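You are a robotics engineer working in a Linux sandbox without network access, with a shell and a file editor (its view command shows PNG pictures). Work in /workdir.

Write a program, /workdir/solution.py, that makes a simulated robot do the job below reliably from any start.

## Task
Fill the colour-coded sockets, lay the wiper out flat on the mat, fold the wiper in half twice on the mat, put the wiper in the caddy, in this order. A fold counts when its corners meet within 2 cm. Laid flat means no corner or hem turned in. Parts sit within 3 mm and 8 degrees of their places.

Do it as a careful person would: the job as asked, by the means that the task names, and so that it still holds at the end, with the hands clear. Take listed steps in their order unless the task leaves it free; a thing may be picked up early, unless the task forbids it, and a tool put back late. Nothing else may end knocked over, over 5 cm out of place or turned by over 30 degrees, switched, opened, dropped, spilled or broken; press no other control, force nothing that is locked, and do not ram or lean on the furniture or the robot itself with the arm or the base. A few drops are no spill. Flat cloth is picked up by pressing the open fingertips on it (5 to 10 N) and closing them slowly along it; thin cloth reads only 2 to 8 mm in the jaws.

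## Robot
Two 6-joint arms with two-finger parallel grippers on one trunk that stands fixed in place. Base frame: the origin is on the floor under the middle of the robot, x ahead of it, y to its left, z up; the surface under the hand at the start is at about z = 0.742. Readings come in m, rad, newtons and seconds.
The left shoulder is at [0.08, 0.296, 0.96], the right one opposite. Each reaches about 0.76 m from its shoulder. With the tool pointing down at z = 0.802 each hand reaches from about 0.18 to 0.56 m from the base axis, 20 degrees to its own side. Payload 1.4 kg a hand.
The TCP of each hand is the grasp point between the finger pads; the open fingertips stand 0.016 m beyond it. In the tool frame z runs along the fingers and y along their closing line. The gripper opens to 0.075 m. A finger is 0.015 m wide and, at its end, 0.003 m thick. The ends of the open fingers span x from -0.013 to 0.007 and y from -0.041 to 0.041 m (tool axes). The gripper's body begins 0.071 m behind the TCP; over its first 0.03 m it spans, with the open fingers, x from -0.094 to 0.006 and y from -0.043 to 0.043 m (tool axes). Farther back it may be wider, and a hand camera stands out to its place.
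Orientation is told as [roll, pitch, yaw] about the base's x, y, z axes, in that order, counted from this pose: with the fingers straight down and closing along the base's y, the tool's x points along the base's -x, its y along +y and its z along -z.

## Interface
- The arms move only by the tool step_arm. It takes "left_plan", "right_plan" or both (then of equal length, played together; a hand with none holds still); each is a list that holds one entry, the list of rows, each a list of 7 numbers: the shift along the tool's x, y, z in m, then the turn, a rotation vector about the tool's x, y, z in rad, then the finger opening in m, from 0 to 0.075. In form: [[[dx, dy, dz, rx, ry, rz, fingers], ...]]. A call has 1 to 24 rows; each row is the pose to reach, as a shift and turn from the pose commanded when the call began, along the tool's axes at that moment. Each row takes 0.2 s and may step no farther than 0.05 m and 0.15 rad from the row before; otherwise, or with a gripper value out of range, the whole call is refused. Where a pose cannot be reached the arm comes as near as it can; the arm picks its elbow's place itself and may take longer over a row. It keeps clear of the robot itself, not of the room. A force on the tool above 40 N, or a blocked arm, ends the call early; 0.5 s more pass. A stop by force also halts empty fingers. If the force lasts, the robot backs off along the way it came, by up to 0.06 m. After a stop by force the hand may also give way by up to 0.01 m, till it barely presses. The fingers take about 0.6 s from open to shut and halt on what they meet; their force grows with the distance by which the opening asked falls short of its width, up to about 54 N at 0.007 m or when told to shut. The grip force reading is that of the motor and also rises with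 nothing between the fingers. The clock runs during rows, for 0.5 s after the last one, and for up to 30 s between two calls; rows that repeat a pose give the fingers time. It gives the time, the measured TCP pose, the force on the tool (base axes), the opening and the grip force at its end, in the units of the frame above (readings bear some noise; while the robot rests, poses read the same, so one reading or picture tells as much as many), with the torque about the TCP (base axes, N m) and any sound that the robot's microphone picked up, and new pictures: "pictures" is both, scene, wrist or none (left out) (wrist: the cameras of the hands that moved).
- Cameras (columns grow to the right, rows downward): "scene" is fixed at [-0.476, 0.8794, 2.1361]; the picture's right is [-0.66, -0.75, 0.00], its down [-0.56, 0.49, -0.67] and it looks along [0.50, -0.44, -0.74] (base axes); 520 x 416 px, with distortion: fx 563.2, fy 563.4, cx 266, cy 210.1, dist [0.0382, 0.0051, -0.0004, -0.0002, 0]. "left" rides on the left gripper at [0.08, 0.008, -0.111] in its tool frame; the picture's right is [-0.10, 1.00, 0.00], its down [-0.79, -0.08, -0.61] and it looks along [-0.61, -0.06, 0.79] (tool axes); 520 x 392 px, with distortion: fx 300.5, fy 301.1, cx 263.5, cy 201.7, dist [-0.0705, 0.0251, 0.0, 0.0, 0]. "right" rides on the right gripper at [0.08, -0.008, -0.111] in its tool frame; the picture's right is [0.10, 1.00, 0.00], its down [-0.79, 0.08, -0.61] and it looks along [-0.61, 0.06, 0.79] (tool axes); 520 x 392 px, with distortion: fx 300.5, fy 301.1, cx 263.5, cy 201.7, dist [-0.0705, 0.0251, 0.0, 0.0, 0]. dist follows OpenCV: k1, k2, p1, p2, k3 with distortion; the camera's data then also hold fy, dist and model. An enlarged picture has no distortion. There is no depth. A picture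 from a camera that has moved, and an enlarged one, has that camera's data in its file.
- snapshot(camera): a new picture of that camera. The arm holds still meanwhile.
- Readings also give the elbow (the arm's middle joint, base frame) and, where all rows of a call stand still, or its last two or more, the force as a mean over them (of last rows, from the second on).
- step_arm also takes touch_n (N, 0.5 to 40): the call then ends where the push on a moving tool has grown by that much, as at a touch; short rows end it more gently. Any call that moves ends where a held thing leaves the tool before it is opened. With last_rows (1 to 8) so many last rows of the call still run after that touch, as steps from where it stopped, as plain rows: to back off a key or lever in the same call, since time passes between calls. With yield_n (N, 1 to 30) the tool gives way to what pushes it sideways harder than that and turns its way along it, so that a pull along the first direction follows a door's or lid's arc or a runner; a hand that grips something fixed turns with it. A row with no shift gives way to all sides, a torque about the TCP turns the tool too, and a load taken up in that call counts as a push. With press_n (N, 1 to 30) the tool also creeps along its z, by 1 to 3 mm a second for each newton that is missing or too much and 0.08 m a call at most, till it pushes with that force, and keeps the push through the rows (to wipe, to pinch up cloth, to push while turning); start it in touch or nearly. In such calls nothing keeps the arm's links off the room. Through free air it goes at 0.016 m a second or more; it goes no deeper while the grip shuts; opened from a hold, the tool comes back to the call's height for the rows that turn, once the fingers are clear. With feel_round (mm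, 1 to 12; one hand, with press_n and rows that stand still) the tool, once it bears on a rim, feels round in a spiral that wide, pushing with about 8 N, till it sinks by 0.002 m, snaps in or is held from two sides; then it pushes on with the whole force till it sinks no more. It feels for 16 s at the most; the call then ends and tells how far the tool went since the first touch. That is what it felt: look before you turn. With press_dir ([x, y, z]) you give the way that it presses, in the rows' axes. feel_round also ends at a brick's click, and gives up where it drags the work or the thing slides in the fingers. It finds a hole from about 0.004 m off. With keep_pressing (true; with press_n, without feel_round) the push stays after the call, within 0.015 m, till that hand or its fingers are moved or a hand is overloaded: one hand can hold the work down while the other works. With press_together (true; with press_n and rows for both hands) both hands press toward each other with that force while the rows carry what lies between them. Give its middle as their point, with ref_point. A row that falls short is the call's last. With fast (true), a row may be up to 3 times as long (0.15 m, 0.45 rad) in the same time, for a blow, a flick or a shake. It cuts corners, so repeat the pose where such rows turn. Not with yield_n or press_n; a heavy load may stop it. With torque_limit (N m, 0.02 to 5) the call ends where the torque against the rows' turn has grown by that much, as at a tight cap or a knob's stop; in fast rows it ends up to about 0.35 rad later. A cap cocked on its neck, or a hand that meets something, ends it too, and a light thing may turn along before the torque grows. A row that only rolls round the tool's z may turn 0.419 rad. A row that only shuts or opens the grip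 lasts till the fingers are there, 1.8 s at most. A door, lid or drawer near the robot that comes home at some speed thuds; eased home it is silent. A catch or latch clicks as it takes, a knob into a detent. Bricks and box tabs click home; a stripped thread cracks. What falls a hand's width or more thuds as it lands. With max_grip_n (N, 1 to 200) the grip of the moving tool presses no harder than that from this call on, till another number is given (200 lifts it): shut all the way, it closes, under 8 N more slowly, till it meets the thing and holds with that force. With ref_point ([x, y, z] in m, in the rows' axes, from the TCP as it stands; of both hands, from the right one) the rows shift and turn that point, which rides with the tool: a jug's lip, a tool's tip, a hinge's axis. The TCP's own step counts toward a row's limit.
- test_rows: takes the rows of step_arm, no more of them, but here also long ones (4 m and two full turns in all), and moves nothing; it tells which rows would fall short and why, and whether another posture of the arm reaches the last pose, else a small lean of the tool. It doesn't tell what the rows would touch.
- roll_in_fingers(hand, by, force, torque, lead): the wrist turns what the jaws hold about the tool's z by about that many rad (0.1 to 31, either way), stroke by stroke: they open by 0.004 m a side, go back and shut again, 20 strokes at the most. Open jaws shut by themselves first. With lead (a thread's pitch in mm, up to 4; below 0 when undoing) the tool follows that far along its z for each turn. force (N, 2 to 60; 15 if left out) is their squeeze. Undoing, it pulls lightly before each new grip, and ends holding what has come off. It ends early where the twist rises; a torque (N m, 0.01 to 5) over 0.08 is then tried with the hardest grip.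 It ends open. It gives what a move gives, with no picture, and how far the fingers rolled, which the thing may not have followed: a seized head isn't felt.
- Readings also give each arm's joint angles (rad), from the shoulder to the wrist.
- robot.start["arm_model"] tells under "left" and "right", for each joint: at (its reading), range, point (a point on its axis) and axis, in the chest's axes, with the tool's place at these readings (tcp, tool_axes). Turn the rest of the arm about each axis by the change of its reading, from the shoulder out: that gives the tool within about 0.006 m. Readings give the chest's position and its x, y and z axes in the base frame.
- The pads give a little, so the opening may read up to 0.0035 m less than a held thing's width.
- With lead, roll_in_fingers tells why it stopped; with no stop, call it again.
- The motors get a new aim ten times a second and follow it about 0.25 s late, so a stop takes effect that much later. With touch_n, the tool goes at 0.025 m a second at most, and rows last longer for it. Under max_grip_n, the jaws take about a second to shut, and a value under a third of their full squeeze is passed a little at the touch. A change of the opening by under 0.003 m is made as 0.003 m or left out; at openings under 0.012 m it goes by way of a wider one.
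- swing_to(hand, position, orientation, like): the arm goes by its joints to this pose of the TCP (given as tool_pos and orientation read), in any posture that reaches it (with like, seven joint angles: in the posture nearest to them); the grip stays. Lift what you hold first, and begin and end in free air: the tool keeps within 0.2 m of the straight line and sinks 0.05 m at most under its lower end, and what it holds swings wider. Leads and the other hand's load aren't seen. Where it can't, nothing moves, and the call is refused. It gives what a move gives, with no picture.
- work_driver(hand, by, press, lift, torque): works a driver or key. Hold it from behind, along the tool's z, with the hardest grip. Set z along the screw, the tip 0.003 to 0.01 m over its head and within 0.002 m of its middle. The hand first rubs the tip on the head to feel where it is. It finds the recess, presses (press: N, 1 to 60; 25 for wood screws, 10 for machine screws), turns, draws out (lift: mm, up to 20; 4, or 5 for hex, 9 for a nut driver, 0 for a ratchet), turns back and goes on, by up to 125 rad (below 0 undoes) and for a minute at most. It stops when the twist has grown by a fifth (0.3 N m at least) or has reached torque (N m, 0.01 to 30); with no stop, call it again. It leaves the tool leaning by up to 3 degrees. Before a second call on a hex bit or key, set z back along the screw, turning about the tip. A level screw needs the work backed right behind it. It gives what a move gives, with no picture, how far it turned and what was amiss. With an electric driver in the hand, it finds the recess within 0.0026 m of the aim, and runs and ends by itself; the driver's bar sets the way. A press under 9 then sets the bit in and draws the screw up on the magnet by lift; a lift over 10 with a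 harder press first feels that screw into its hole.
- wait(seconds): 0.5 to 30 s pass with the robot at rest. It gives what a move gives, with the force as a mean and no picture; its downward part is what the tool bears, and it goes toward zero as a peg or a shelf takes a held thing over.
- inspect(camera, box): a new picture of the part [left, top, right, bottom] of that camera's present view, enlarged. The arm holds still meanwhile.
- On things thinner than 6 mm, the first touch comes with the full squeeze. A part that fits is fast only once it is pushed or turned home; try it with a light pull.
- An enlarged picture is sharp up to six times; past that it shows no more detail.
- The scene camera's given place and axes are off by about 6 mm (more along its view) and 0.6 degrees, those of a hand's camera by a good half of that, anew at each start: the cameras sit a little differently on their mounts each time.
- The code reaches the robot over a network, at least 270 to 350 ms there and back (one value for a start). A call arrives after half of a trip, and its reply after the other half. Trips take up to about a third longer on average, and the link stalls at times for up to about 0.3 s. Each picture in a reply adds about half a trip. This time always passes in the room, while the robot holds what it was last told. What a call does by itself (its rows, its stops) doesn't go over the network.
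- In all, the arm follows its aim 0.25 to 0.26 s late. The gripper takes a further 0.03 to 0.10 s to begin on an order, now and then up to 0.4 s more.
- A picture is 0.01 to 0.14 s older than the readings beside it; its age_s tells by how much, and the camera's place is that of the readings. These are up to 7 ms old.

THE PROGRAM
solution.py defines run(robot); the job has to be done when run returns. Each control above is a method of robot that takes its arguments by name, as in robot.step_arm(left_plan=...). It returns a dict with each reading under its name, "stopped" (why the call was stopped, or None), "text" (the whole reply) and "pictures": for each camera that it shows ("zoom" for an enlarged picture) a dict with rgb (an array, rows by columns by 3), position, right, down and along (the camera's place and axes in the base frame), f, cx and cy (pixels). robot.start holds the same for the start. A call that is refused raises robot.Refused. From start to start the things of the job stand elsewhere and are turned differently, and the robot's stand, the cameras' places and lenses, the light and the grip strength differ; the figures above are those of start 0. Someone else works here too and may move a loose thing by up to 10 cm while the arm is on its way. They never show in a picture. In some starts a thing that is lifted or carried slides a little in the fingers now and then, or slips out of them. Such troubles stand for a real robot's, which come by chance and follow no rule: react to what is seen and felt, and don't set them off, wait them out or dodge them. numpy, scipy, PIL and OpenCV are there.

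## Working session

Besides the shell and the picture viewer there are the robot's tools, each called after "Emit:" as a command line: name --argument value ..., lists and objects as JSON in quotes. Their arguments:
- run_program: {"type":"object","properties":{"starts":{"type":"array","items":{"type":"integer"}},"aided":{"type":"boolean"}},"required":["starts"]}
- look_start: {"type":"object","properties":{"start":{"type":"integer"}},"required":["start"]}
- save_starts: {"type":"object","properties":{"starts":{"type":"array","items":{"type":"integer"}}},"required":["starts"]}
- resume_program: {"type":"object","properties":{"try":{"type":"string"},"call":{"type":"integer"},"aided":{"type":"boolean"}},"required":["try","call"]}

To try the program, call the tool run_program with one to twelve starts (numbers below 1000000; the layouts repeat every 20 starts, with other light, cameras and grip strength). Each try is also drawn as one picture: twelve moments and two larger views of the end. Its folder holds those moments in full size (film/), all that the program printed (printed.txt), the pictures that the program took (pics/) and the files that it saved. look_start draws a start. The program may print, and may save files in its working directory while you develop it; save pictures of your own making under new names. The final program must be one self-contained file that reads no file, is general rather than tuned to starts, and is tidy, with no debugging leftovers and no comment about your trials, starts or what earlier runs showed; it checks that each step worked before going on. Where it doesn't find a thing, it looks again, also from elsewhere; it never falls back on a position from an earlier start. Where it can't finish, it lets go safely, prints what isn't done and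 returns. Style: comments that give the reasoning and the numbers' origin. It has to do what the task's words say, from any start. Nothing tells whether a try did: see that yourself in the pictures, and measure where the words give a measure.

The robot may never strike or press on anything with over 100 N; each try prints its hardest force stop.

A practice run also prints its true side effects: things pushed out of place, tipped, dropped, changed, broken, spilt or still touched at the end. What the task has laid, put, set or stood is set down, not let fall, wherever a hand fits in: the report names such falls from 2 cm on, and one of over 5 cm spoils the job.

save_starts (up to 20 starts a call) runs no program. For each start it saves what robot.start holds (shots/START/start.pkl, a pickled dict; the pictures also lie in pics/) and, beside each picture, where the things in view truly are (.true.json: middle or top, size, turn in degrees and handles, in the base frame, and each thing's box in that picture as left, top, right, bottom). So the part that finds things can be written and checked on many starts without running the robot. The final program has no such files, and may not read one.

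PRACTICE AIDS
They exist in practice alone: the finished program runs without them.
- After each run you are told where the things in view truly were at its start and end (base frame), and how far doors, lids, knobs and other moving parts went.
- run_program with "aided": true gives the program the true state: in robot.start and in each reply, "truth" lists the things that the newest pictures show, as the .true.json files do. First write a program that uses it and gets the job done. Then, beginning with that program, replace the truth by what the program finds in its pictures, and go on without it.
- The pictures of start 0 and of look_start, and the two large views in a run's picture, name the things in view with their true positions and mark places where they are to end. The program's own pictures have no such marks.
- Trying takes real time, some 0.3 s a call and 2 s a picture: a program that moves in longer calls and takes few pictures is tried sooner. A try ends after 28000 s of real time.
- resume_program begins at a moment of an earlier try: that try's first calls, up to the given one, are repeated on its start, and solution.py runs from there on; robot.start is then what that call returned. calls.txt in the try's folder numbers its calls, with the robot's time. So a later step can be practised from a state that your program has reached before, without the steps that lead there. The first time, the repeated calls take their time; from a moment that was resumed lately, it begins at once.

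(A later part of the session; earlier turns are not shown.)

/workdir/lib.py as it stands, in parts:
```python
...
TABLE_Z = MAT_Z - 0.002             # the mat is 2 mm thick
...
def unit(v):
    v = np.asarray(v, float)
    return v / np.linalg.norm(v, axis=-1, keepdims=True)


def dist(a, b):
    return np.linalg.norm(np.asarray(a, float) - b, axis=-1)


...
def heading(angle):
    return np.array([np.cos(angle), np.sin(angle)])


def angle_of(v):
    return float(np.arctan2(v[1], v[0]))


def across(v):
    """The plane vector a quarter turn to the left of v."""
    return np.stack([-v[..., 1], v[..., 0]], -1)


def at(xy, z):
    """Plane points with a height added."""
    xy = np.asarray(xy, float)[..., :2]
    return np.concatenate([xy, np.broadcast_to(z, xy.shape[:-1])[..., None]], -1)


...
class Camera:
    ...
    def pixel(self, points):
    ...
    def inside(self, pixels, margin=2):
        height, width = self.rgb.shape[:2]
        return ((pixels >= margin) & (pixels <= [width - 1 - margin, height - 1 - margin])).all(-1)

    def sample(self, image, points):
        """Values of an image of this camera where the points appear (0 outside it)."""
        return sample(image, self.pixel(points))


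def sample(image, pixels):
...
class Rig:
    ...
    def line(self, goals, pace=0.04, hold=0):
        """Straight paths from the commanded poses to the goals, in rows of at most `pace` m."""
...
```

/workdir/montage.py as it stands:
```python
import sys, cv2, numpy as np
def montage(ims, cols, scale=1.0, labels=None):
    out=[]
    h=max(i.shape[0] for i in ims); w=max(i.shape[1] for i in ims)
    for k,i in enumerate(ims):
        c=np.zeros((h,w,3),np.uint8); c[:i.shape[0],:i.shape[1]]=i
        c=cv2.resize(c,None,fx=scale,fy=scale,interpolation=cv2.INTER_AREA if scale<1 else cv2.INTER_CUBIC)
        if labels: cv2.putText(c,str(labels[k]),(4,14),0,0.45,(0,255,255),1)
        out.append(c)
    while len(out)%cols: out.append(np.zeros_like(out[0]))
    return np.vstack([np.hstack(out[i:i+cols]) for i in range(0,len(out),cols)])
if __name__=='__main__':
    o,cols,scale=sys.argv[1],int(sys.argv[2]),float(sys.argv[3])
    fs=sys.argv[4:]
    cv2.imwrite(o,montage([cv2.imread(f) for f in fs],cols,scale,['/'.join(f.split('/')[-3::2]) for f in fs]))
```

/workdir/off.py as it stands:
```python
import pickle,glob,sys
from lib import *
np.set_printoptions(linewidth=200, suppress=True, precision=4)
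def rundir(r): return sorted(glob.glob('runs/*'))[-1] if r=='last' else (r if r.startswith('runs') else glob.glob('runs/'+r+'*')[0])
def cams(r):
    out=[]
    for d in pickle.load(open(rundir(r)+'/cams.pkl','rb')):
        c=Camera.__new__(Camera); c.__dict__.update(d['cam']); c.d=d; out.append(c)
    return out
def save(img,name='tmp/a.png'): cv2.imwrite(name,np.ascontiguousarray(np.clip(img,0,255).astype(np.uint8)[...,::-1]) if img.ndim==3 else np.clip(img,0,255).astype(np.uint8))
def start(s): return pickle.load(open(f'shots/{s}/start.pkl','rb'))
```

Emit:
run_program --starts '[1,2,3,4,5,6,7,8,9,10]' --aided true

```text
start 1: the program ran to its end; ended at 302 s after 163 calls; force stops 2, the hardest at 40 N; side effects: none; picture: runs/036_start1/film.png
truly, at the start (base frame, m): oil dropper middle [0.465, 0.4, 0.782], turned 36.0 degrees; tip brush middle [0.326, 0.24, 0.776], turned -17.0 degrees; green gauge middle [0.323, 0.188, 0.773], turned 18.0 degrees; red gauge middle [0.338, 0.142, 0.773], turned 11.0 degrees; wax stick middle [0.365, 0.359, 0.771], turned 67.0 degrees; wiper middle [0.492, -0.408, 0.742], its own corners [[0.289, -0.349, 0.742], [0.388, -0.597, 0.742], [0.702, -0.471, 0.741], [0.594, -0.214, 0.743]], 99% lying open; mat top [0.52, -0.12, 0.742], turned -90.0 degrees; caddy top [0.588, 0.225, 0.744], turned -90.0 degrees; caddy middle [0.56, 0.225, 0.752], turned -90.0 degrees
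truly, at the end (base frame, m): oil dropper middle [0.455, 0.331, 0.777], turned -51.0 degrees; tip brush middle [0.429, 0.264, 0.78], turned -12.0 degrees; green gauge middle [0.429, 0.224, 0.776], turned 107.0 degrees; red gauge middle [0.43, 0.175, 0.796], turned 70.0 degrees; wax stick middle [0.448, 0.16, 0.775], turned 125.0 degrees; wiper middle [0.492, -0.408, 0.742], its own corners [[0.289, -0.349, 0.742], [0.388, -0.597, 0.742], [0.702, -0.471, 0.741], [0.594, -0.214, 0.743]], 99% lying open; mat top [0.52, -0.12, 0.742], turned -90.0 degrees; caddy top [0.588, 0.224, 0.744], turned -90.0 degrees; caddy middle [0.56, 0.224, 0.752], turned -90.0 degrees
truly, parts that move: spares box lid flap turns from 90 (shut) to 0 (open) degrees: 0 at the start, 0 to 0 on the way, 0 at the end
CP cal 37 t 59
off [-3.  3.]
wax 0.4 0.00 0.0213 [-3.  0. 34.] [0.1, 0.0, -3.4]     feel [ 0.5215  3.5175 -2.7844] None chest axes: [[1.0, 0.0, 0.0001], [0.0, 1.0, 0.0], [-0.0001, 0.0, 1.0]]
in -0.4 [19.3 15. ] 0.775 90
red -0.4 0.00 0.0186 [-4.  0. 28.] [-1.3, 0.4, -0.1]     feel [-1.9481  1.2546  0.8446] None chest axes: [[1.0, 0.0, 0.0001], [0.0, 1.0, 0.0], [-0.0001, 0.0, 1.0]]
in 2.2 [  2.3 -10. ] 0.796 0
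gre -0.8 0.00 0.0186 [-4.  0. 33.] [-1.2, 0.4, -0.5]     feel [-2.3676  0.2686  0.532 ] None stops so far: 1, the hardest at 40 N
in 2.1 [ 0.3 -1. ] 0.776 0
tip 0.4 0.00 0.0201 [-2.  0. 32.] [-1.1, -0.0, -0.7]     feel [-1.8819  0.2965  0.293 ] None stops so far: 1, the hardest at 40 N
in 1.9 [1.3 0. ] 0.78 0
oil 0.4 0.00 0.0251 [-4.  0. 26.] [-0.8, -0.3, 0.7]     feel [-1.0325  0.0654  1.8925] None stops so far: 2, the hardest at 40 N
in 3.2 [27.3 27. ] 0.777 90
CP parts 163 t 302

start 2: the program ran to its end; ended at 247 s after 156 calls; force stops 1, the hardest at 40 N; side effects: none; picture: runs/036_start2/film.png
truly, at the start (base frame, m): oil dropper middle [0.315, 0.266, 0.782], turned 121.0 degrees; tip brush middle [0.323, 0.36, 0.776], turned 10.0 degrees; green gauge middle [0.486, 0.575, 0.773], turned -155.0 degrees; red gauge middle [0.439, 0.475, 0.773], turned -120.0 degrees; wax stick middle [0.318, 0.498, 0.771], turned -19.0 degrees; wiper middle [0.516, -0.319, 0.742], its own corners [[0.347, -0.192, 0.744], [0.351, -0.458, 0.742], [0.689, -0.453, 0.741], [0.68, -0.175, 0.743]], 100% lying open; mat top [0.52, -0.02, 0.742], turned -90.0 degrees; caddy top [0.588, 0.325, 0.744], turned -90.0 degrees; caddy middle [0.56, 0.325, 0.752], turned -90.0 degrees
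truly, at the end (base frame, m): oil dropper middle [0.428, 0.405, 0.786], turned 132.0 degrees; tip brush middle [0.428, 0.364, 0.78], turned 19.0 degrees; green gauge middle [0.412, 0.507, 0.75], turned 57.0 degrees; red gauge middle [0.429, 0.285, 0.776], turned -120.0 degrees; wax stick middle [0.428, 0.244, 0.774], turned -10.0 degrees; wiper middle [0.516, -0.319, 0.742], its own corners [[0.347, -0.192, 0.744], [0.351, -0.458, 0.742], [0.689, -0.453, 0.741], [0.68, -0.175, 0.743]], 100% lying open; mat top [0.52, -0.02, 0.742], turned -90.0 degrees; caddy top [0.588, 0.325, 0.744], turned -90.0 degrees; caddy middle [0.56, 0.325, 0.752], turned -90.0 degrees
truly, parts that move: spares box lid flap turns from 90 (shut) to 0 (open) degrees: 0 at the start, 0 to 0 on the way, 0 at the end; spares box lid turns from 90 (shut) to 0 (open) degrees: 0 at the start, 0 to 0 on the way, 0 at the end
CP cal 37 t 60
off [-4.  7.]
wax 0.4 0.00 0.0215 [-4.  0. 30.] [-0.7, -0.3, 4.0]  in 19.0 [ 0.3 -1. ] 0.774 0
red 0.4 0.00 0.0186 [-4.  0. 30.] [-3.2, 0.0, 0.5]     feel [-4.3073 -0.05    1.677 ] None chest axes: [[1.0, 0.0, 0.0001], [0.0, 1.0, 0.0001], [-0.0001, -0.0001, 1.0]]
in 2.7 [-7.7 -1. ] 0.788 19
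green gauge shut green gauge a move was cut short: stopped in row 5 (left hand): the held thing left the tool; the comm [0.477 0.577 0.85 ]
   [0.412, 0.507, 0.75] 90
tip 0.4 0.00 0.0203 [-3.  0. 32.] [-0.2, -0.3, 3.6]  in 18.6 [ 0.3 -1. ] 0.78 0
oil 0.4 0.00 0.0255 [-5.  0. 30.] [-0.6, -0.8, 2.2]     feel [-1.259  -2.1342 20.7192] None stops so far: 1, the hardest at 40 N
in 20.6 [0.3 0. ] 0.786 0
CP parts 156 t 246

start 3: the program ran to its end; ended at 243 s after 167 calls; force stops 0; side effects: none; picture: runs/036_start3/film.png
truly, at the start (base frame, m): oil dropper middle [0.399, 0.446, 0.782], turned 173.0 degrees; tip brush middle [0.348, 0.194, 0.776], turned 4.0 degrees; green gauge middle [0.309, 0.132, 0.773], turned 69.0 degrees; red gauge middle [0.306, 0.184, 0.773], turned 43.0 degrees; wax stick middle [0.375, 0.376, 0.771], turned 80.0 degrees; wiper middle [0.464, -0.507, 0.741], its own corners [[0.256, -0.465, 0.739], [0.374, -0.699, 0.745], [0.678, -0.553, 0.741], [0.549, -0.306, 0.743]], 99% lying open; mat top [0.52, -0.12, 0.742], turned -90.0 degrees; caddy top [0.588, 0.225, 0.744], turned -90.0 degrees; caddy middle [0.56, 0.225, 0.752], turned -90.0 degrees
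truly, at the end (base frame, m): oil dropper middle [0.429, 0.304, 0.786], turned -175.0 degrees; tip brush middle [0.428, 0.265, 0.78], turned 17.0 degrees; green gauge middle [0.428, 0.224, 0.776], turned 69.0 degrees; red gauge middle [0.428, 0.184, 0.776], turned 65.0 degrees; wax stick middle [0.428, 0.144, 0.774], turned 113.0 degrees; wiper middle [0.464, -0.507, 0.741], its own corners [[0.256, -0.465, 0.739], [0.374, -0.699, 0.745], [0.678, -0.553, 0.741], [0.549, -0.306, 0.743]], 99% lying open; mat top [0.52, -0.12, 0.742], turned -90.0 degrees; caddy top [0.588, 0.225, 0.744], turned -90.0 degrees; caddy middle [0.56, 0.225, 0.752], turned -90.0 degrees
truly, parts that move: spares box lid flap turns from 90 (shut) to 0 (open) degrees: 0 at the start, 0 to 0 on the way, 0 at the end
CP cal 49 t 75
off [-1. -7.]
wax -0.0 0.00 0.0214 [-3.  0. 31.] [-1.1, 0.2, 3.2]  in 19.6 [ 0.3 -1. ] 0.774 0
red 0.2 0.00 0.0187 [-2.  0. 30.] [-1.4, -0.2, 4.4]  in 19.9 [ 0.3 -1. ] 0.776 0
gre 0.6 0.00 0.0187 [-4.  0. 30.] [0.0, 0.3, 5.3]  in 19.6 [0.3 0. ] 0.776 0
tip 0.4 0.00 0.0204 [-4.  0. 30.] [-0.6, -0.0, 3.9]  in 19.7 [-0.7  0. ] 0.78 0
oil 0.4 0.00 0.0258 [-3.  0. 31.] [-0.6, 0.5, 2.9]     feel [-1.5686  0.0174 22.5916] None chest axes: [[1.0, 0.0, 0.0001], [0.0, 1.0, 0.0001], [-0.0001, -0.0001, 1.0]]
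in 22.6 [ 1.3 -1. ] 0.786 0
CP parts 167 t 243

start 4: the program ran to its end; ended at 218 s after 155 calls; force stops 0; side effects: none; picture: runs/036_start4/film.png
truly, at the start (base frame, m): oil dropper middle [0.351, 0.219, 0.782], turned -93.0 degrees; tip brush middle [0.422, 0.38, 0.776], turned -21.0 degrees; green gauge middle [0.35, 0.3, 0.773], turned 33.0 degrees; red gauge middle [0.314, 0.163, 0.773], turned -167.0 degrees; wax stick middle [0.316, 0.418, 0.771], turned 86.0 degrees; wiper middle [0.536, -0.504, 0.741], its own corners [[0.338, -0.429, 0.742], [0.418, -0.684, 0.742], [0.74, -0.583, 0.741], [0.652, -0.319, 0.743]], 99% lying open; mat top [0.52, -0.12, 0.742], turned -90.0 degrees; caddy top [0.588, 0.225, 0.744], turned -90.0 degrees; caddy middle [0.56, 0.225, 0.752], turned -90.0 degrees
truly, at the end (base frame, m): oil dropper middle [0.428, 0.304, 0.786], turned -81.0 degrees; tip brush middle [0.428, 0.264, 0.78], turned -10.0 degrees; green gauge middle [0.428, 0.224, 0.776], turned 45.0 degrees; red gauge middle [0.428, 0.185, 0.776], turned 170.0 degrees; wax stick middle [0.428, 0.145, 0.774], turned 98.0 degrees; wiper middle [0.536, -0.504, 0.741], its own corners [[0.338, -0.429, 0.742], [0.418, -0.684, 0.742], [0.74, -0.583, 0.741], [0.652, -0.319, 0.743]], 99% lying open; mat top [0.52, -0.12, 0.742], turned -90.0 degrees; caddy top [0.588, 0.225, 0.744], turned -90.0 degrees; caddy middle [0.56, 0.225, 0.752], turned -90.0 degrees
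truly, parts that move: spares box lid flap turns from 90 (shut) to 0 (open) degrees: 0 at the start, 0 to 0 on the way, 0 at the end
CP cal 37 t 58
off [3. 1.]
wax 0.4 0.00 0.0219 [-4.  0. 31.] [-0.3, 0.5, 3.3]  in 19.4 [ 0.3 -0. ] 0.774 0
red 1.0 0.00 0.0183 [-3.  0. 30.] [-1.0, -0.4, 4.6]  in 19.6 [0.3 0. ] 0.776 0
gre 0.4 0.00 0.0184 [-3.  0. 30.] [-0.2, 0.2, 2.6]     feel [-0.7746 -0.2155 21.7466] None chest axes: [[1.0, 0.0, 0.0001], [0.0, 1.0, 0.0], [-0.0001, 0.0, 1.0]]
in 21.4 [ 0.3 -1. ] 0.776 0
tip 0.4 0.00 0.0203 [-2.  0. 30.] [-0.3, -0.7, 4.3]  in 20.8 [ 0.3 -1. ] 0.78 0
oil 0.4 0.00 0.0256 [-3.  0. 29.] [-0.4, -0.8, 6.5]  in 19.4 [ 0.3 -1. ] 0.786 0
CP parts 155 t 217

start 5: the program ran to its end; ended at 229 s after 157 calls; force stops 0; side effects: none; picture: runs/036_start5/film.png
truly, at the start (base frame, m): oil dropper middle [0.352, 0.379, 0.782], turned -99.0 degrees; tip brush middle [0.363, 0.277, 0.776], turned -134.0 degrees; green gauge middle [0.36, 0.222, 0.773], turned -116.0 degrees; red gauge middle [0.427, 0.397, 0.773], turned 33.0 degrees; wax stick middle [0.338, 0.131, 0.771], turned -56.0 degrees; wiper middle [0.518, -0.472, 0.742], its own corners [[0.388, -0.305, 0.745], [0.323, -0.563, 0.742], [0.651, -0.646, 0.741], [0.714, -0.375, 0.741]], 99% lying open; mat top [0.52, -0.12, 0.742], turned -90.0 degrees; caddy top [0.588, 0.225, 0.744], turned -90.0 degrees; caddy middle [0.56, 0.225, 0.752], turned -90.0 degrees
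truly, at the end (base frame, m): oil dropper middle [0.427, 0.305, 0.786], turned -88.0 degrees; tip brush middle [0.428, 0.266, 0.78], turned -132.0 degrees; green gauge middle [0.45, 0.235, 0.774], turned -74.0 degrees; red gauge middle [0.428, 0.186, 0.776], turned 45.0 degrees; wax stick middle [0.428, 0.145, 0.774], turned -45.0 degrees; wiper middle [0.518, -0.472, 0.742], its own corners [[0.388, -0.305, 0.745], [0.323, -0.563, 0.742], [0.651, -0.646, 0.741], [0.714, -0.375, 0.741]], 99% lying open; mat top [0.52, -0.12, 0.742], turned -90.0 degrees; caddy top [0.588, 0.225, 0.744], turned -90.0 degrees; caddy middle [0.56, 0.225, 0.752], turned -90.0 degrees
truly, parts that move: spares box lid flap turns from 90 (shut) to 0 (open) degrees: 0 at the start, 0 to 0 on the way, 0 at the end
CP cal 37 t 59
off [-4.  6.]
wax 0.4 0.00 0.0216 [-3.  0. 30.] [-0.4, -0.1, 0.3]     feel [-0.6981  1.336  19.3067] stopped in row 3 (left hand): it sank and bears again, or is held from two sides; the commanded pose is now the measured one stopped in row 3 (left hand): it sank and bears again, or is held from two sides; the commanded pose is now the measured one
in 20.0 [0.3 0. ] 0.774 0
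red 0.4 0.00 0.0182 [-4.  0. 30.] [-0.2, 0.6, 3.3]  in 20.6 [0.3 1. ] 0.776 0
gre -0.6 0.00 0.0185 [-4.  0. 29.] [0.1, -0.2, 0.2]     feel [0.1735 0.0919 1.08  ] None chest axes: [[1.0, 0.0, 0.0001], [0.0, 1.0, 0.0001], [-0.0001, -0.0001, 1.0]]
in 2.3 [22.3 10. ] 0.774 90
tip 0.4 0.00 0.0202 [-6.  0. 27.] [-0.7, 1.0, 5.7]  in 15.0 [0.3 1. ] 0.78 0
oil 0.4 0.00 0.0254 [-3.  0. 29.] [-0.6, 0.9, 3.1]  in 20.9 [-0.7 -0. ] 0.786 0
CP parts 157 t 229

start 6: the program ran to its end; ended at 227 s after 156 calls; force stops 0; side effects: none; picture: runs/036_start6/film.png
truly, at the start (base frame, m): oil dropper middle [0.244, 0.164, 0.782], turned 41.0 degrees; tip brush middle [0.238, 0.301, 0.776], turned 38.0 degrees; green gauge middle [0.215, 0.439, 0.773], turned 8.0 degrees; red gauge middle [0.207, 0.246, 0.773], turned 94.0 degrees; wax stick middle [0.314, 0.366, 0.771], turned -113.0 degrees; wiper middle [0.442, -0.488, 0.741], its own corners [[0.296, -0.335, 0.742], [0.258, -0.599, 0.742], [0.592, -0.647, 0.741], [0.627, -0.371, 0.741]], 99% lying open; mat top [0.42, -0.12, 0.742], turned -90.0 degrees; caddy top [0.488, 0.225, 0.744], turned -90.0 degrees; caddy middle [0.46, 0.225, 0.752], turned -90.0 degrees
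truly, at the end (base frame, m): oil dropper middle [0.329, 0.304, 0.786], turned 41.0 degrees; tip brush middle [0.328, 0.264, 0.78], turned 25.0 degrees; green gauge middle [0.327, 0.224, 0.776], turned -26.0 degrees; red gauge middle [0.207, 0.246, 0.773], turned 94.0 degrees; wax stick middle [0.328, 0.144, 0.774], turned -71.0 degrees; wiper middle [0.442, -0.488, 0.741], its own corners [[0.296, -0.335, 0.742], [0.258, -0.599, 0.742], [0.592, -0.647, 0.741], [0.627, -0.371, 0.741]], 99% lying open; mat top [0.42, -0.12, 0.742], turned -90.0 degrees; caddy top [0.488, 0.225, 0.744], turned -90.0 degrees; caddy middle [0.46, 0.225, 0.752], turned -90.0 degrees
truly, parts that move: spares box lid flap turns from 90 (shut) to 0 (open) degrees: 0 at the start, 0 to 0 on the way, 0 at the end
CP cal 43 t 65
off [-4.  2.]
wax 0.4 0.00 0.0214 [-2.  0. 30.] [1.0, 0.2, 0.8]     feel [0.8349 1.1231 1.3823] None chest axes: [[1.0, 0.0, 0.0001], [0.0, 1.0, 0.0], [-0.0001, 0.0, 1.0]]
in 2.2 [ 0.3 -1. ] 0.774 0
red gauge hover red gauge a move was cut short: a row fell short [0.203 0.252 0.783]
   [0.207, 0.246, 0.773] 0
gre 1.2 0.00 0.0186 [-3.  0. 29.] [0.1, -1.1, 6.3]  in 21.1 [-0.7 -1. ] 0.776 0
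tip 0.8 0.00 0.0205 [-2.  0. 28.] [0.2, -0.3, 6.5]  in 20.4 [ 0.3 -1. ] 0.78 0
oil 0.6 0.00 0.0256 [-4.  0. 29.] [0.3, -0.6, 7.1]  in 20.1 [ 1.3 -1. ] 0.786 0
CP parts 156 t 227

start 7: the program ran to its end; ended at 61 s after 43 calls; force stops 0; side effects: none; picture: runs/036_start7/film.png
truly, at the start (base frame, m): oil dropper middle [0.282, 0.323, 0.782], turned -111.0 degrees; tip brush middle [0.286, 0.163, 0.776], turned -98.0 degrees; green gauge middle [0.31, 0.366, 0.773], turned 90.0 degrees; red gauge middle [0.308, 0.251, 0.773], turned -119.0 degrees; wax stick middle [0.287, 0.109, 0.771], turned -105.0 degrees; wiper middle [0.437, -0.412, 0.742], its own corners [[0.281, -0.269, 0.744], [0.26, -0.535, 0.742], [0.597, -0.562, 0.741], [0.614, -0.284, 0.743]], 99% lying open; mat top [0.47, -0.12, 0.742], turned -90.0 degrees; caddy top [0.538, 0.225, 0.744], turned -90.0 degrees; caddy middle [0.51, 0.225, 0.752], turned -90.0 degrees
truly, at the end (base frame, m): oil dropper middle [0.282, 0.323, 0.782], turned -111.0 degrees; tip brush middle [0.286, 0.163, 0.776], turned -98.0 degrees; green gauge middle [0.31, 0.366, 0.773], turned 90.0 degrees; red gauge middle [0.308, 0.251, 0.773], turned -119.0 degrees; wax stick middle [0.287, 0.109, 0.771], turned -105.0 degrees; wiper middle [0.437, -0.412, 0.742], its own corners [[0.281, -0.269, 0.744], [0.26, -0.535, 0.742], [0.597, -0.562, 0.741], [0.614, -0.284, 0.743]], 99% lying open; mat top [0.47, -0.12, 0.742], turned -90.0 degrees; caddy top [0.538, 0.225, 0.744], turned -90.0 degrees; caddy middle [0.51, 0.225, 0.752], turned -90.0 degrees
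CP cal 37 t 55
Traceback (most recent call last):
  File "solution.py", line 420, in fly
    stopped = self.move(goals, pace, hold, **options)
  File "solution.py", line 416, in move
    return self.follow(self.line(goals, pace, hold), **options)
           ~~~~~~~~~~~^^^^^^^^^^^^^^^^^^^^^^^^^^^^^^^^^^^^^^^^^
  File "solution.py", line 376, in follow
    raise Unfinished(f"the {arm.name} hand can't reach {np.round(p, 3)}")
<run_path>.Unfinished: the left hand can't reach [0.43 0.33 0.95]

start 8: the program ran to its end; ended at 77 s after 55 calls; force stops 0; side effects: none; picture: runs/036_start8/film.png
truly, at the start (base frame, m): oil dropper middle [0.349, 0.432, 0.782], turned 120.0 degrees; tip brush middle [0.327, 0.147, 0.776], turned -83.0 degrees; green gauge middle [0.431, 0.418, 0.773], turned 163.0 degrees; red gauge middle [0.324, 0.371, 0.773], turned 39.0 degrees; wax stick middle [0.345, 0.293, 0.771], turned -27.0 degrees; wiper middle [0.506, -0.387, 0.742], its own corners [[0.34, -0.255, 0.744], [0.339, -0.522, 0.742], [0.676, -0.524, 0.741], [0.674, -0.246, 0.743]], 99% lying open; mat top [0.52, -0.12, 0.742], turned -90.0 degrees; caddy top [0.588, 0.225, 0.744], turned -90.0 degrees; caddy middle [0.56, 0.225, 0.752], turned -90.0 degrees
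truly, at the end (base frame, m): oil dropper middle [0.349, 0.432, 0.782], turned 120.0 degrees; tip brush middle [0.327, 0.147, 0.776], turned -83.0 degrees; green gauge middle [0.431, 0.418, 0.773], turned 163.0 degrees; red gauge middle [0.324, 0.371, 0.773], turned 39.0 degrees; wax stick middle [0.345, 0.293, 0.771], turned -27.0 degrees; wiper middle [0.506, -0.387, 0.742], its own corners [[0.34, -0.255, 0.744], [0.339, -0.522, 0.742], [0.676, -0.524, 0.741], [0.674, -0.246, 0.743]], 99% lying open; mat top [0.52, -0.12, 0.742], turned -90.0 degrees; caddy top [0.588, 0.225, 0.744], turned -90.0 degrees; caddy middle [0.56, 0.225, 0.752], turned -90.0 degrees
CP cal 49 t 71
Traceback (most recent call last):
  File "solution.py", line 420, in fly
    stopped = self.move(goals, pace, hold, **options)
  File "solution.py", line 416, in move
    return self.follow(self.line(goals, pace, hold), **options)
           ~~~~~~~~~~~^^^^^^^^^^^^^^^^^^^^^^^^^^^^^^^^^^^^^^^^^
  File "solution.py", line 376, in follow
    raise Unfinished(f"the {arm.name} hand can't reach {np.round(p, 3)}")
<run_path>.Unfinished: the right hand can't reach [ 0.43 -0.33  0.95]

start 9: the program ran to its end; ended at 64 s after 43 calls; force stops 0; side effects: none; picture: runs/036_start9/film.png
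truly, at the start (base frame, m): oil dropper middle [0.262, 0.407, 0.782], turned 38.0 degrees; tip brush middle [0.276, 0.184, 0.776], turned 167.0 degrees; green gauge middle [0.277, 0.276, 0.773], turned 56.0 degrees; red gauge middle [0.284, 0.132, 0.773], turned 52.0 degrees; wax stick middle [0.342, 0.405, 0.771], turned -91.0 degrees; wiper middle [0.468, -0.446, 0.742], its own corners [[0.275, -0.359, 0.742], [0.339, -0.618, 0.742], [0.667, -0.537, 0.741], [0.595, -0.268, 0.743]], 99% lying open; mat top [0.47, -0.12, 0.742], turned -90.0 degrees; caddy top [0.538, 0.225, 0.744], turned -90.0 degrees; caddy middle [0.51, 0.225, 0.752], turned -90.0 degrees
truly, at the end (base frame, m): oil dropper middle [0.262, 0.407, 0.782], turned 38.0 degrees; tip brush middle [0.276, 0.184, 0.776], turned 167.0 degrees; green gauge middle [0.277, 0.276, 0.773], turned 56.0 degrees; red gauge middle [0.284, 0.132, 0.773], turned 52.0 degrees; wax stick middle [0.342, 0.405, 0.771], turned -91.0 degrees; wiper middle [0.468, -0.446, 0.742], its own corners [[0.275, -0.359, 0.742], [0.339, -0.618, 0.742], [0.667, -0.537, 0.741], [0.595, -0.268, 0.743]], 99% lying open; mat top [0.47, -0.12, 0.742], turned -90.0 degrees; caddy top [0.538, 0.225, 0.744], turned -90.0 degrees; caddy middle [0.51, 0.225, 0.752], turned -90.0 degrees
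CP cal 37 t 58
Traceback (most recent call last):
  File "solution.py", line 420, in fly
    stopped = self.move(goals, pace, hold, **options)
  File "solution.py", line 416, in move
    return self.follow(self.line(goals, pace, hold), **options)
           ~~~~~~~~~~~^^^^^^^^^^^^^^^^^^^^^^^^^^^^^^^^^^^^^^^^^
  File "solution.py", line 376, in follow
    raise Unfinished(f"the {arm.name} hand can't reach {np.round(p, 3)}")
<run_path>.Unfinished: the right hand can't reach [ 0.43 -0.33  0.95]

start 10: the program ran to its end; ended at 246 s after 163 calls; force stops 1, the hardest at 40 N; side effects: none; picture: runs/036_start10/film.png
truly, at the start (base frame, m): oil dropper middle [0.346, 0.283, 0.782], turned 48.0 degrees; tip brush middle [0.376, 0.43, 0.776], turned 112.0 degrees; green gauge middle [0.365, 0.346, 0.773], turned -150.0 degrees; red gauge middle [0.318, 0.193, 0.773], turned -92.0 degrees; wax stick middle [0.323, 0.389, 0.771], turned -105.0 degrees; wiper middle [0.448, -0.496, 0.741], its own corners [[0.249, -0.444, 0.72], [0.351, -0.688, 0.742], [0.66, -0.551, 0.741], [0.542, -0.299, 0.743]], 99% lying open; mat top [0.52, -0.12, 0.742], turned -90.0 degrees; caddy top [0.588, 0.225, 0.744], turned -90.0 degrees; caddy middle [0.56, 0.225, 0.752], turned -90.0 degrees
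truly, at the end (base frame, m): oil dropper middle [0.428, 0.304, 0.786], turned 59.0 degrees; tip brush middle [0.429, 0.264, 0.78], turned 124.0 degrees; green gauge middle [0.452, 0.24, 0.774], turned -59.0 degrees; red gauge middle [0.428, 0.184, 0.776], turned -80.0 degrees; wax stick middle [0.428, 0.143, 0.774], turned -101.0 degrees; wiper middle [0.448, -0.496, 0.741], its own corners [[0.249, -0.444, 0.72], [0.351, -0.688, 0.742], [0.66, -0.551, 0.741], [0.542, -0.299, 0.743]], 99% lying open; mat top [0.52, -0.12, 0.742], turned -90.0 degrees; caddy top [0.588, 0.225, 0.744], turned -90.0 degrees; caddy middle [0.56, 0.225, 0.752], turned -90.0 degrees
truly, parts that move: spares box lid flap turns from 90 (shut) to 0 (open) degrees: 0 at the start, 0 to 0 on the way, 0 at the end
CP cal 43 t 65
off [ 8. -1.]
wax 0.6 0.00 0.0216 [-5.  0. 30.] [-1.0, 0.4, 0.9]     feel [-0.9161  0.8974 20.753 ] None chest axes: [[1.0, 0.0, 0.0002], [0.0, 1.0, 0.0], [-0.0002, 0.0, 1.0]]
in 20.6 [ 0.3 -1. ] 0.774 0
red 0.4 0.00 0.0186 [-7.  0. 30.] [-0.8, 0.7, 6.0]  in 19.3 [ 0.3 -1. ] 0.776 0
gre 0.4 0.00 0.0184 [-6.  0. 27.] [-0.2, 0.8, 0.4]     feel [-0.4954  1.4043  0.9146] None chest axes: [[1.0, 0.0, 0.0001], [0.0, 1.0, 0.0001], [-0.0001, -0.0001, 1.0]]
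in 1.9 [23.3 16. ] 0.774 90
tip 0.4 0.00 0.0204 [-11.   0.  27.] [-1.2, -0.0, 5.5]  in 20.5 [ 1.3 -1. ] 0.78 0
oil 0.4 0.00 0.0256 [-2.  0. 33.] [-0.1, 0.4, 4.8]  in 19.7 [ 0.3 -1. ] 0.786 0
CP parts 163 t 246
```

```bash
cd /workdir && cat >> off.py <<'E'
def off(c): return c.d['mat']-np.array(c.d['truth']['mat_top']['top'][:2])
def txy(c,name): return np.array(c.d['truth'][name]['centre'][:2])+off(c)
NAMES=['wax stick','red gauge','green gauge','tip brush','oil dropper']
E
python3 - <<'E'
from off import *
from montage import montage
rows=[]
for run in ('036_start4','036_start3'):
    C=cams('runs/'+run); ims=[]
    for n in NAMES:
        c=[c for c in C if c.d['note']=='down '+n][0]; xy=txy(c,n)
        rad=c.d['truth'][n]['size'][0]/2
        v=unit(c.p[:2]-xy); s=across(v)
        H,A=np.meshgrid(np.arange(0.1,-0.01,-0.00025),np.arange(-0.025,0.025,0.00025),indexing='ij')
        P=at(xy+A[...,None]*s+np.sqrt(np.maximum(rad**2-A**2,0))[...,None]*v,TABLE_Z+H)
        im=c.sample(c.rgb,P).astype(np.uint8).copy()
        for h in range(0,100,10): cv2.line(im,(0,int((100-h)*4)),(25,int((100-h)*4)),(255,255,0),1); cv2.putText(im,str(h),(0,int((100-h)*4)),0,0.4,(255,0,255))
        ims.append(im[...,::-1])
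    rows.append(np.hstack(ims))
C=cams('runs/036_start5')
rows.append(np.hstack([cv2.resize(c.rgb[:,130:390,::-1],(200,300)) for c in C if c.d['note'].startswith('near')]))
cv2.imwrite('tmp/a.png',np.vstack(rows))
E
```

```text
(no output)
```

View /workdir/tmp/a.png

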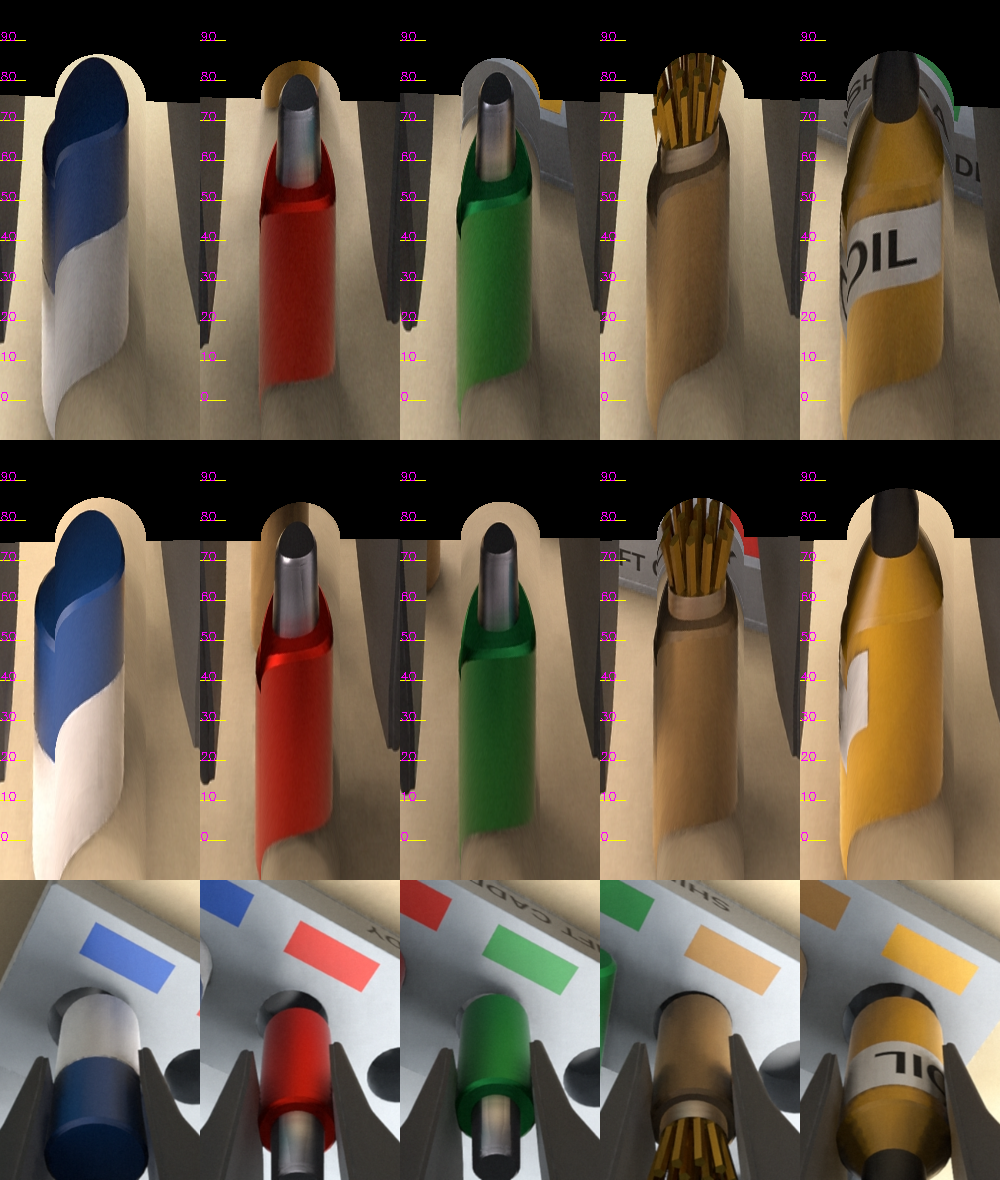

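```bash
cd /workdir && cat > t7.py <<'E'
from off import *
img=np.full((700,1000,3),255,np.uint8)
col={'wax stick':(0,0,255),'red gauge':(255,0,0),'green gauge':(0,160,0),'tip brush':(140,80,20),'oil dropper':(240,190,0),'table':(255,150,200),'mat':(0,200,200),'strip':(120,120,120),'white':(0,0,0)}
def put(rgb,k,ref,mark=1):
    rgb=np.asarray(rgb,float).reshape(-1,3)+8
    for v in rgb:
        a,b=np.log(v[0]/v[1])-ref[0],np.log(v[1]/v[2])-ref[1]
        cv2.circle(img,(int(400+a*280),int(450-b*280)),mark,col[k],-1 if mark==1 else 1)
for run in sorted(glob.glob('runs/036*')):
    C=[c for c in cams(run) if c.d['arm']=='left' and c.d['note'][:5] in('surve','hover')]
    if not C: continue
    c=C[0]; cad=txy(c,'caddy')
    g=np.median(c.sample(c.rgb,at(cad+np.c_[np.full(5,-0.145),[-.06,-.02,.02,.06,.1]],.764)),0)+8; ref=np.log(g[0]/g[1]),np.log(g[1]/g[2]); print(run,np.round(ref,2),g); ref=(0,0)
    for c in C:
        ok=lambda P:P[c.inside(c.pixel(P))&(c.pixel(P)[:,1]<155)]
        for i,(n,hs) in enumerate(zip(NAMES,([.045,.055],[.015,.03],[.015,.03],[.015,.035],[.012,.05]))):
            t=c.d['truth'][n]
            if t['centre'][2]-t['size'][2]/2>0.7415 or t['tilt']>5: continue
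            xy=txy(c,n); v=angle_of(c.p[:2]-xy); r=t['size'][0]/2
            if dist(c.p[:2],xy)<0.06: continue
            put(c.sample(c.rgb,ok(np.array([at(xy+r*heading(v+a),TABLE_Z+h) for a in(-.6,0,.6) for h in hs]))),n,ref)
            if i==0: put(c.sample(c.rgb,ok(np.array([at(xy+r*heading(v+a),TABLE_Z+0.015) for a in(-.6,0,.6)]))),'white',ref)
            put(c.sample(c.rgb,ok(np.array([at(xy+(r+.006)*heading(v+a),TABLE_Z) for a in(-1.5,0,1.5)]))),'table',ref)
            put(c.sample(c.rgb,ok(at(cad+[[-.156,-.08+.04*i]],.764))),n,ref,4)
        put(c.sample(c.rgb,ok(at(cad+np.c_[np.full(4,-0.145),[-.06,-.02,.02,.06]],.764))),'strip',ref)
        put(c.sample(c.rgb,ok(at(c.d['mat']+np.c_[np.arange(-.2,.2,.05),np.full(8,0.175)],.742))),'mat',ref)
for a in np.arange(-1,2.1,.5):
    cv2.line(img,(int(400+a*280),0),(int(400+a*280),700),(200,200,200)); cv2.putText(img,str(a),(int(400+a*280),690),0,.5,(0,0,0))
    cv2.line(img,(0,int(450-a*280)),(1000,int(450-a*280)),(200,200,200)); cv2.putText(img,str(a),(0,int(450-a*280)),0,.5,(0,0,0))
save(img)
E
python3 t7.py
```

```text
runs/036_start1 [-0.01 -0.  ] [139.2225 141.2933 141.6582]
runs/036_start10 [-0.01 -0.02] [160.9667 163.346  166.9667]
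runs/036_start2 [-0.04 -0.07] [179.4545 187.5587 200.9036]
runs/036_start3 [ 0.02 -0.03] [182.1513 178.9029 183.7274]
runs/036_start4 [-0.03 -0.05] [164.6703 168.9887 177.3778]
runs/036_start5 [-0.03 -0.03] [217.4539 224.4539 230.4539]
runs/036_start6 [-0.03 -0.03] [148.2673 152.0649 157.0649]
runs/036_start7 [-0.04 -0.09] [191.1843 198.7452 218.0499]
runs/036_start8 [0.01 0.02] [173.5899 171.0448 168.3993]
runs/036_start9 [-0.06 -0.04] [180.1444 192.0474 199.1444]
```

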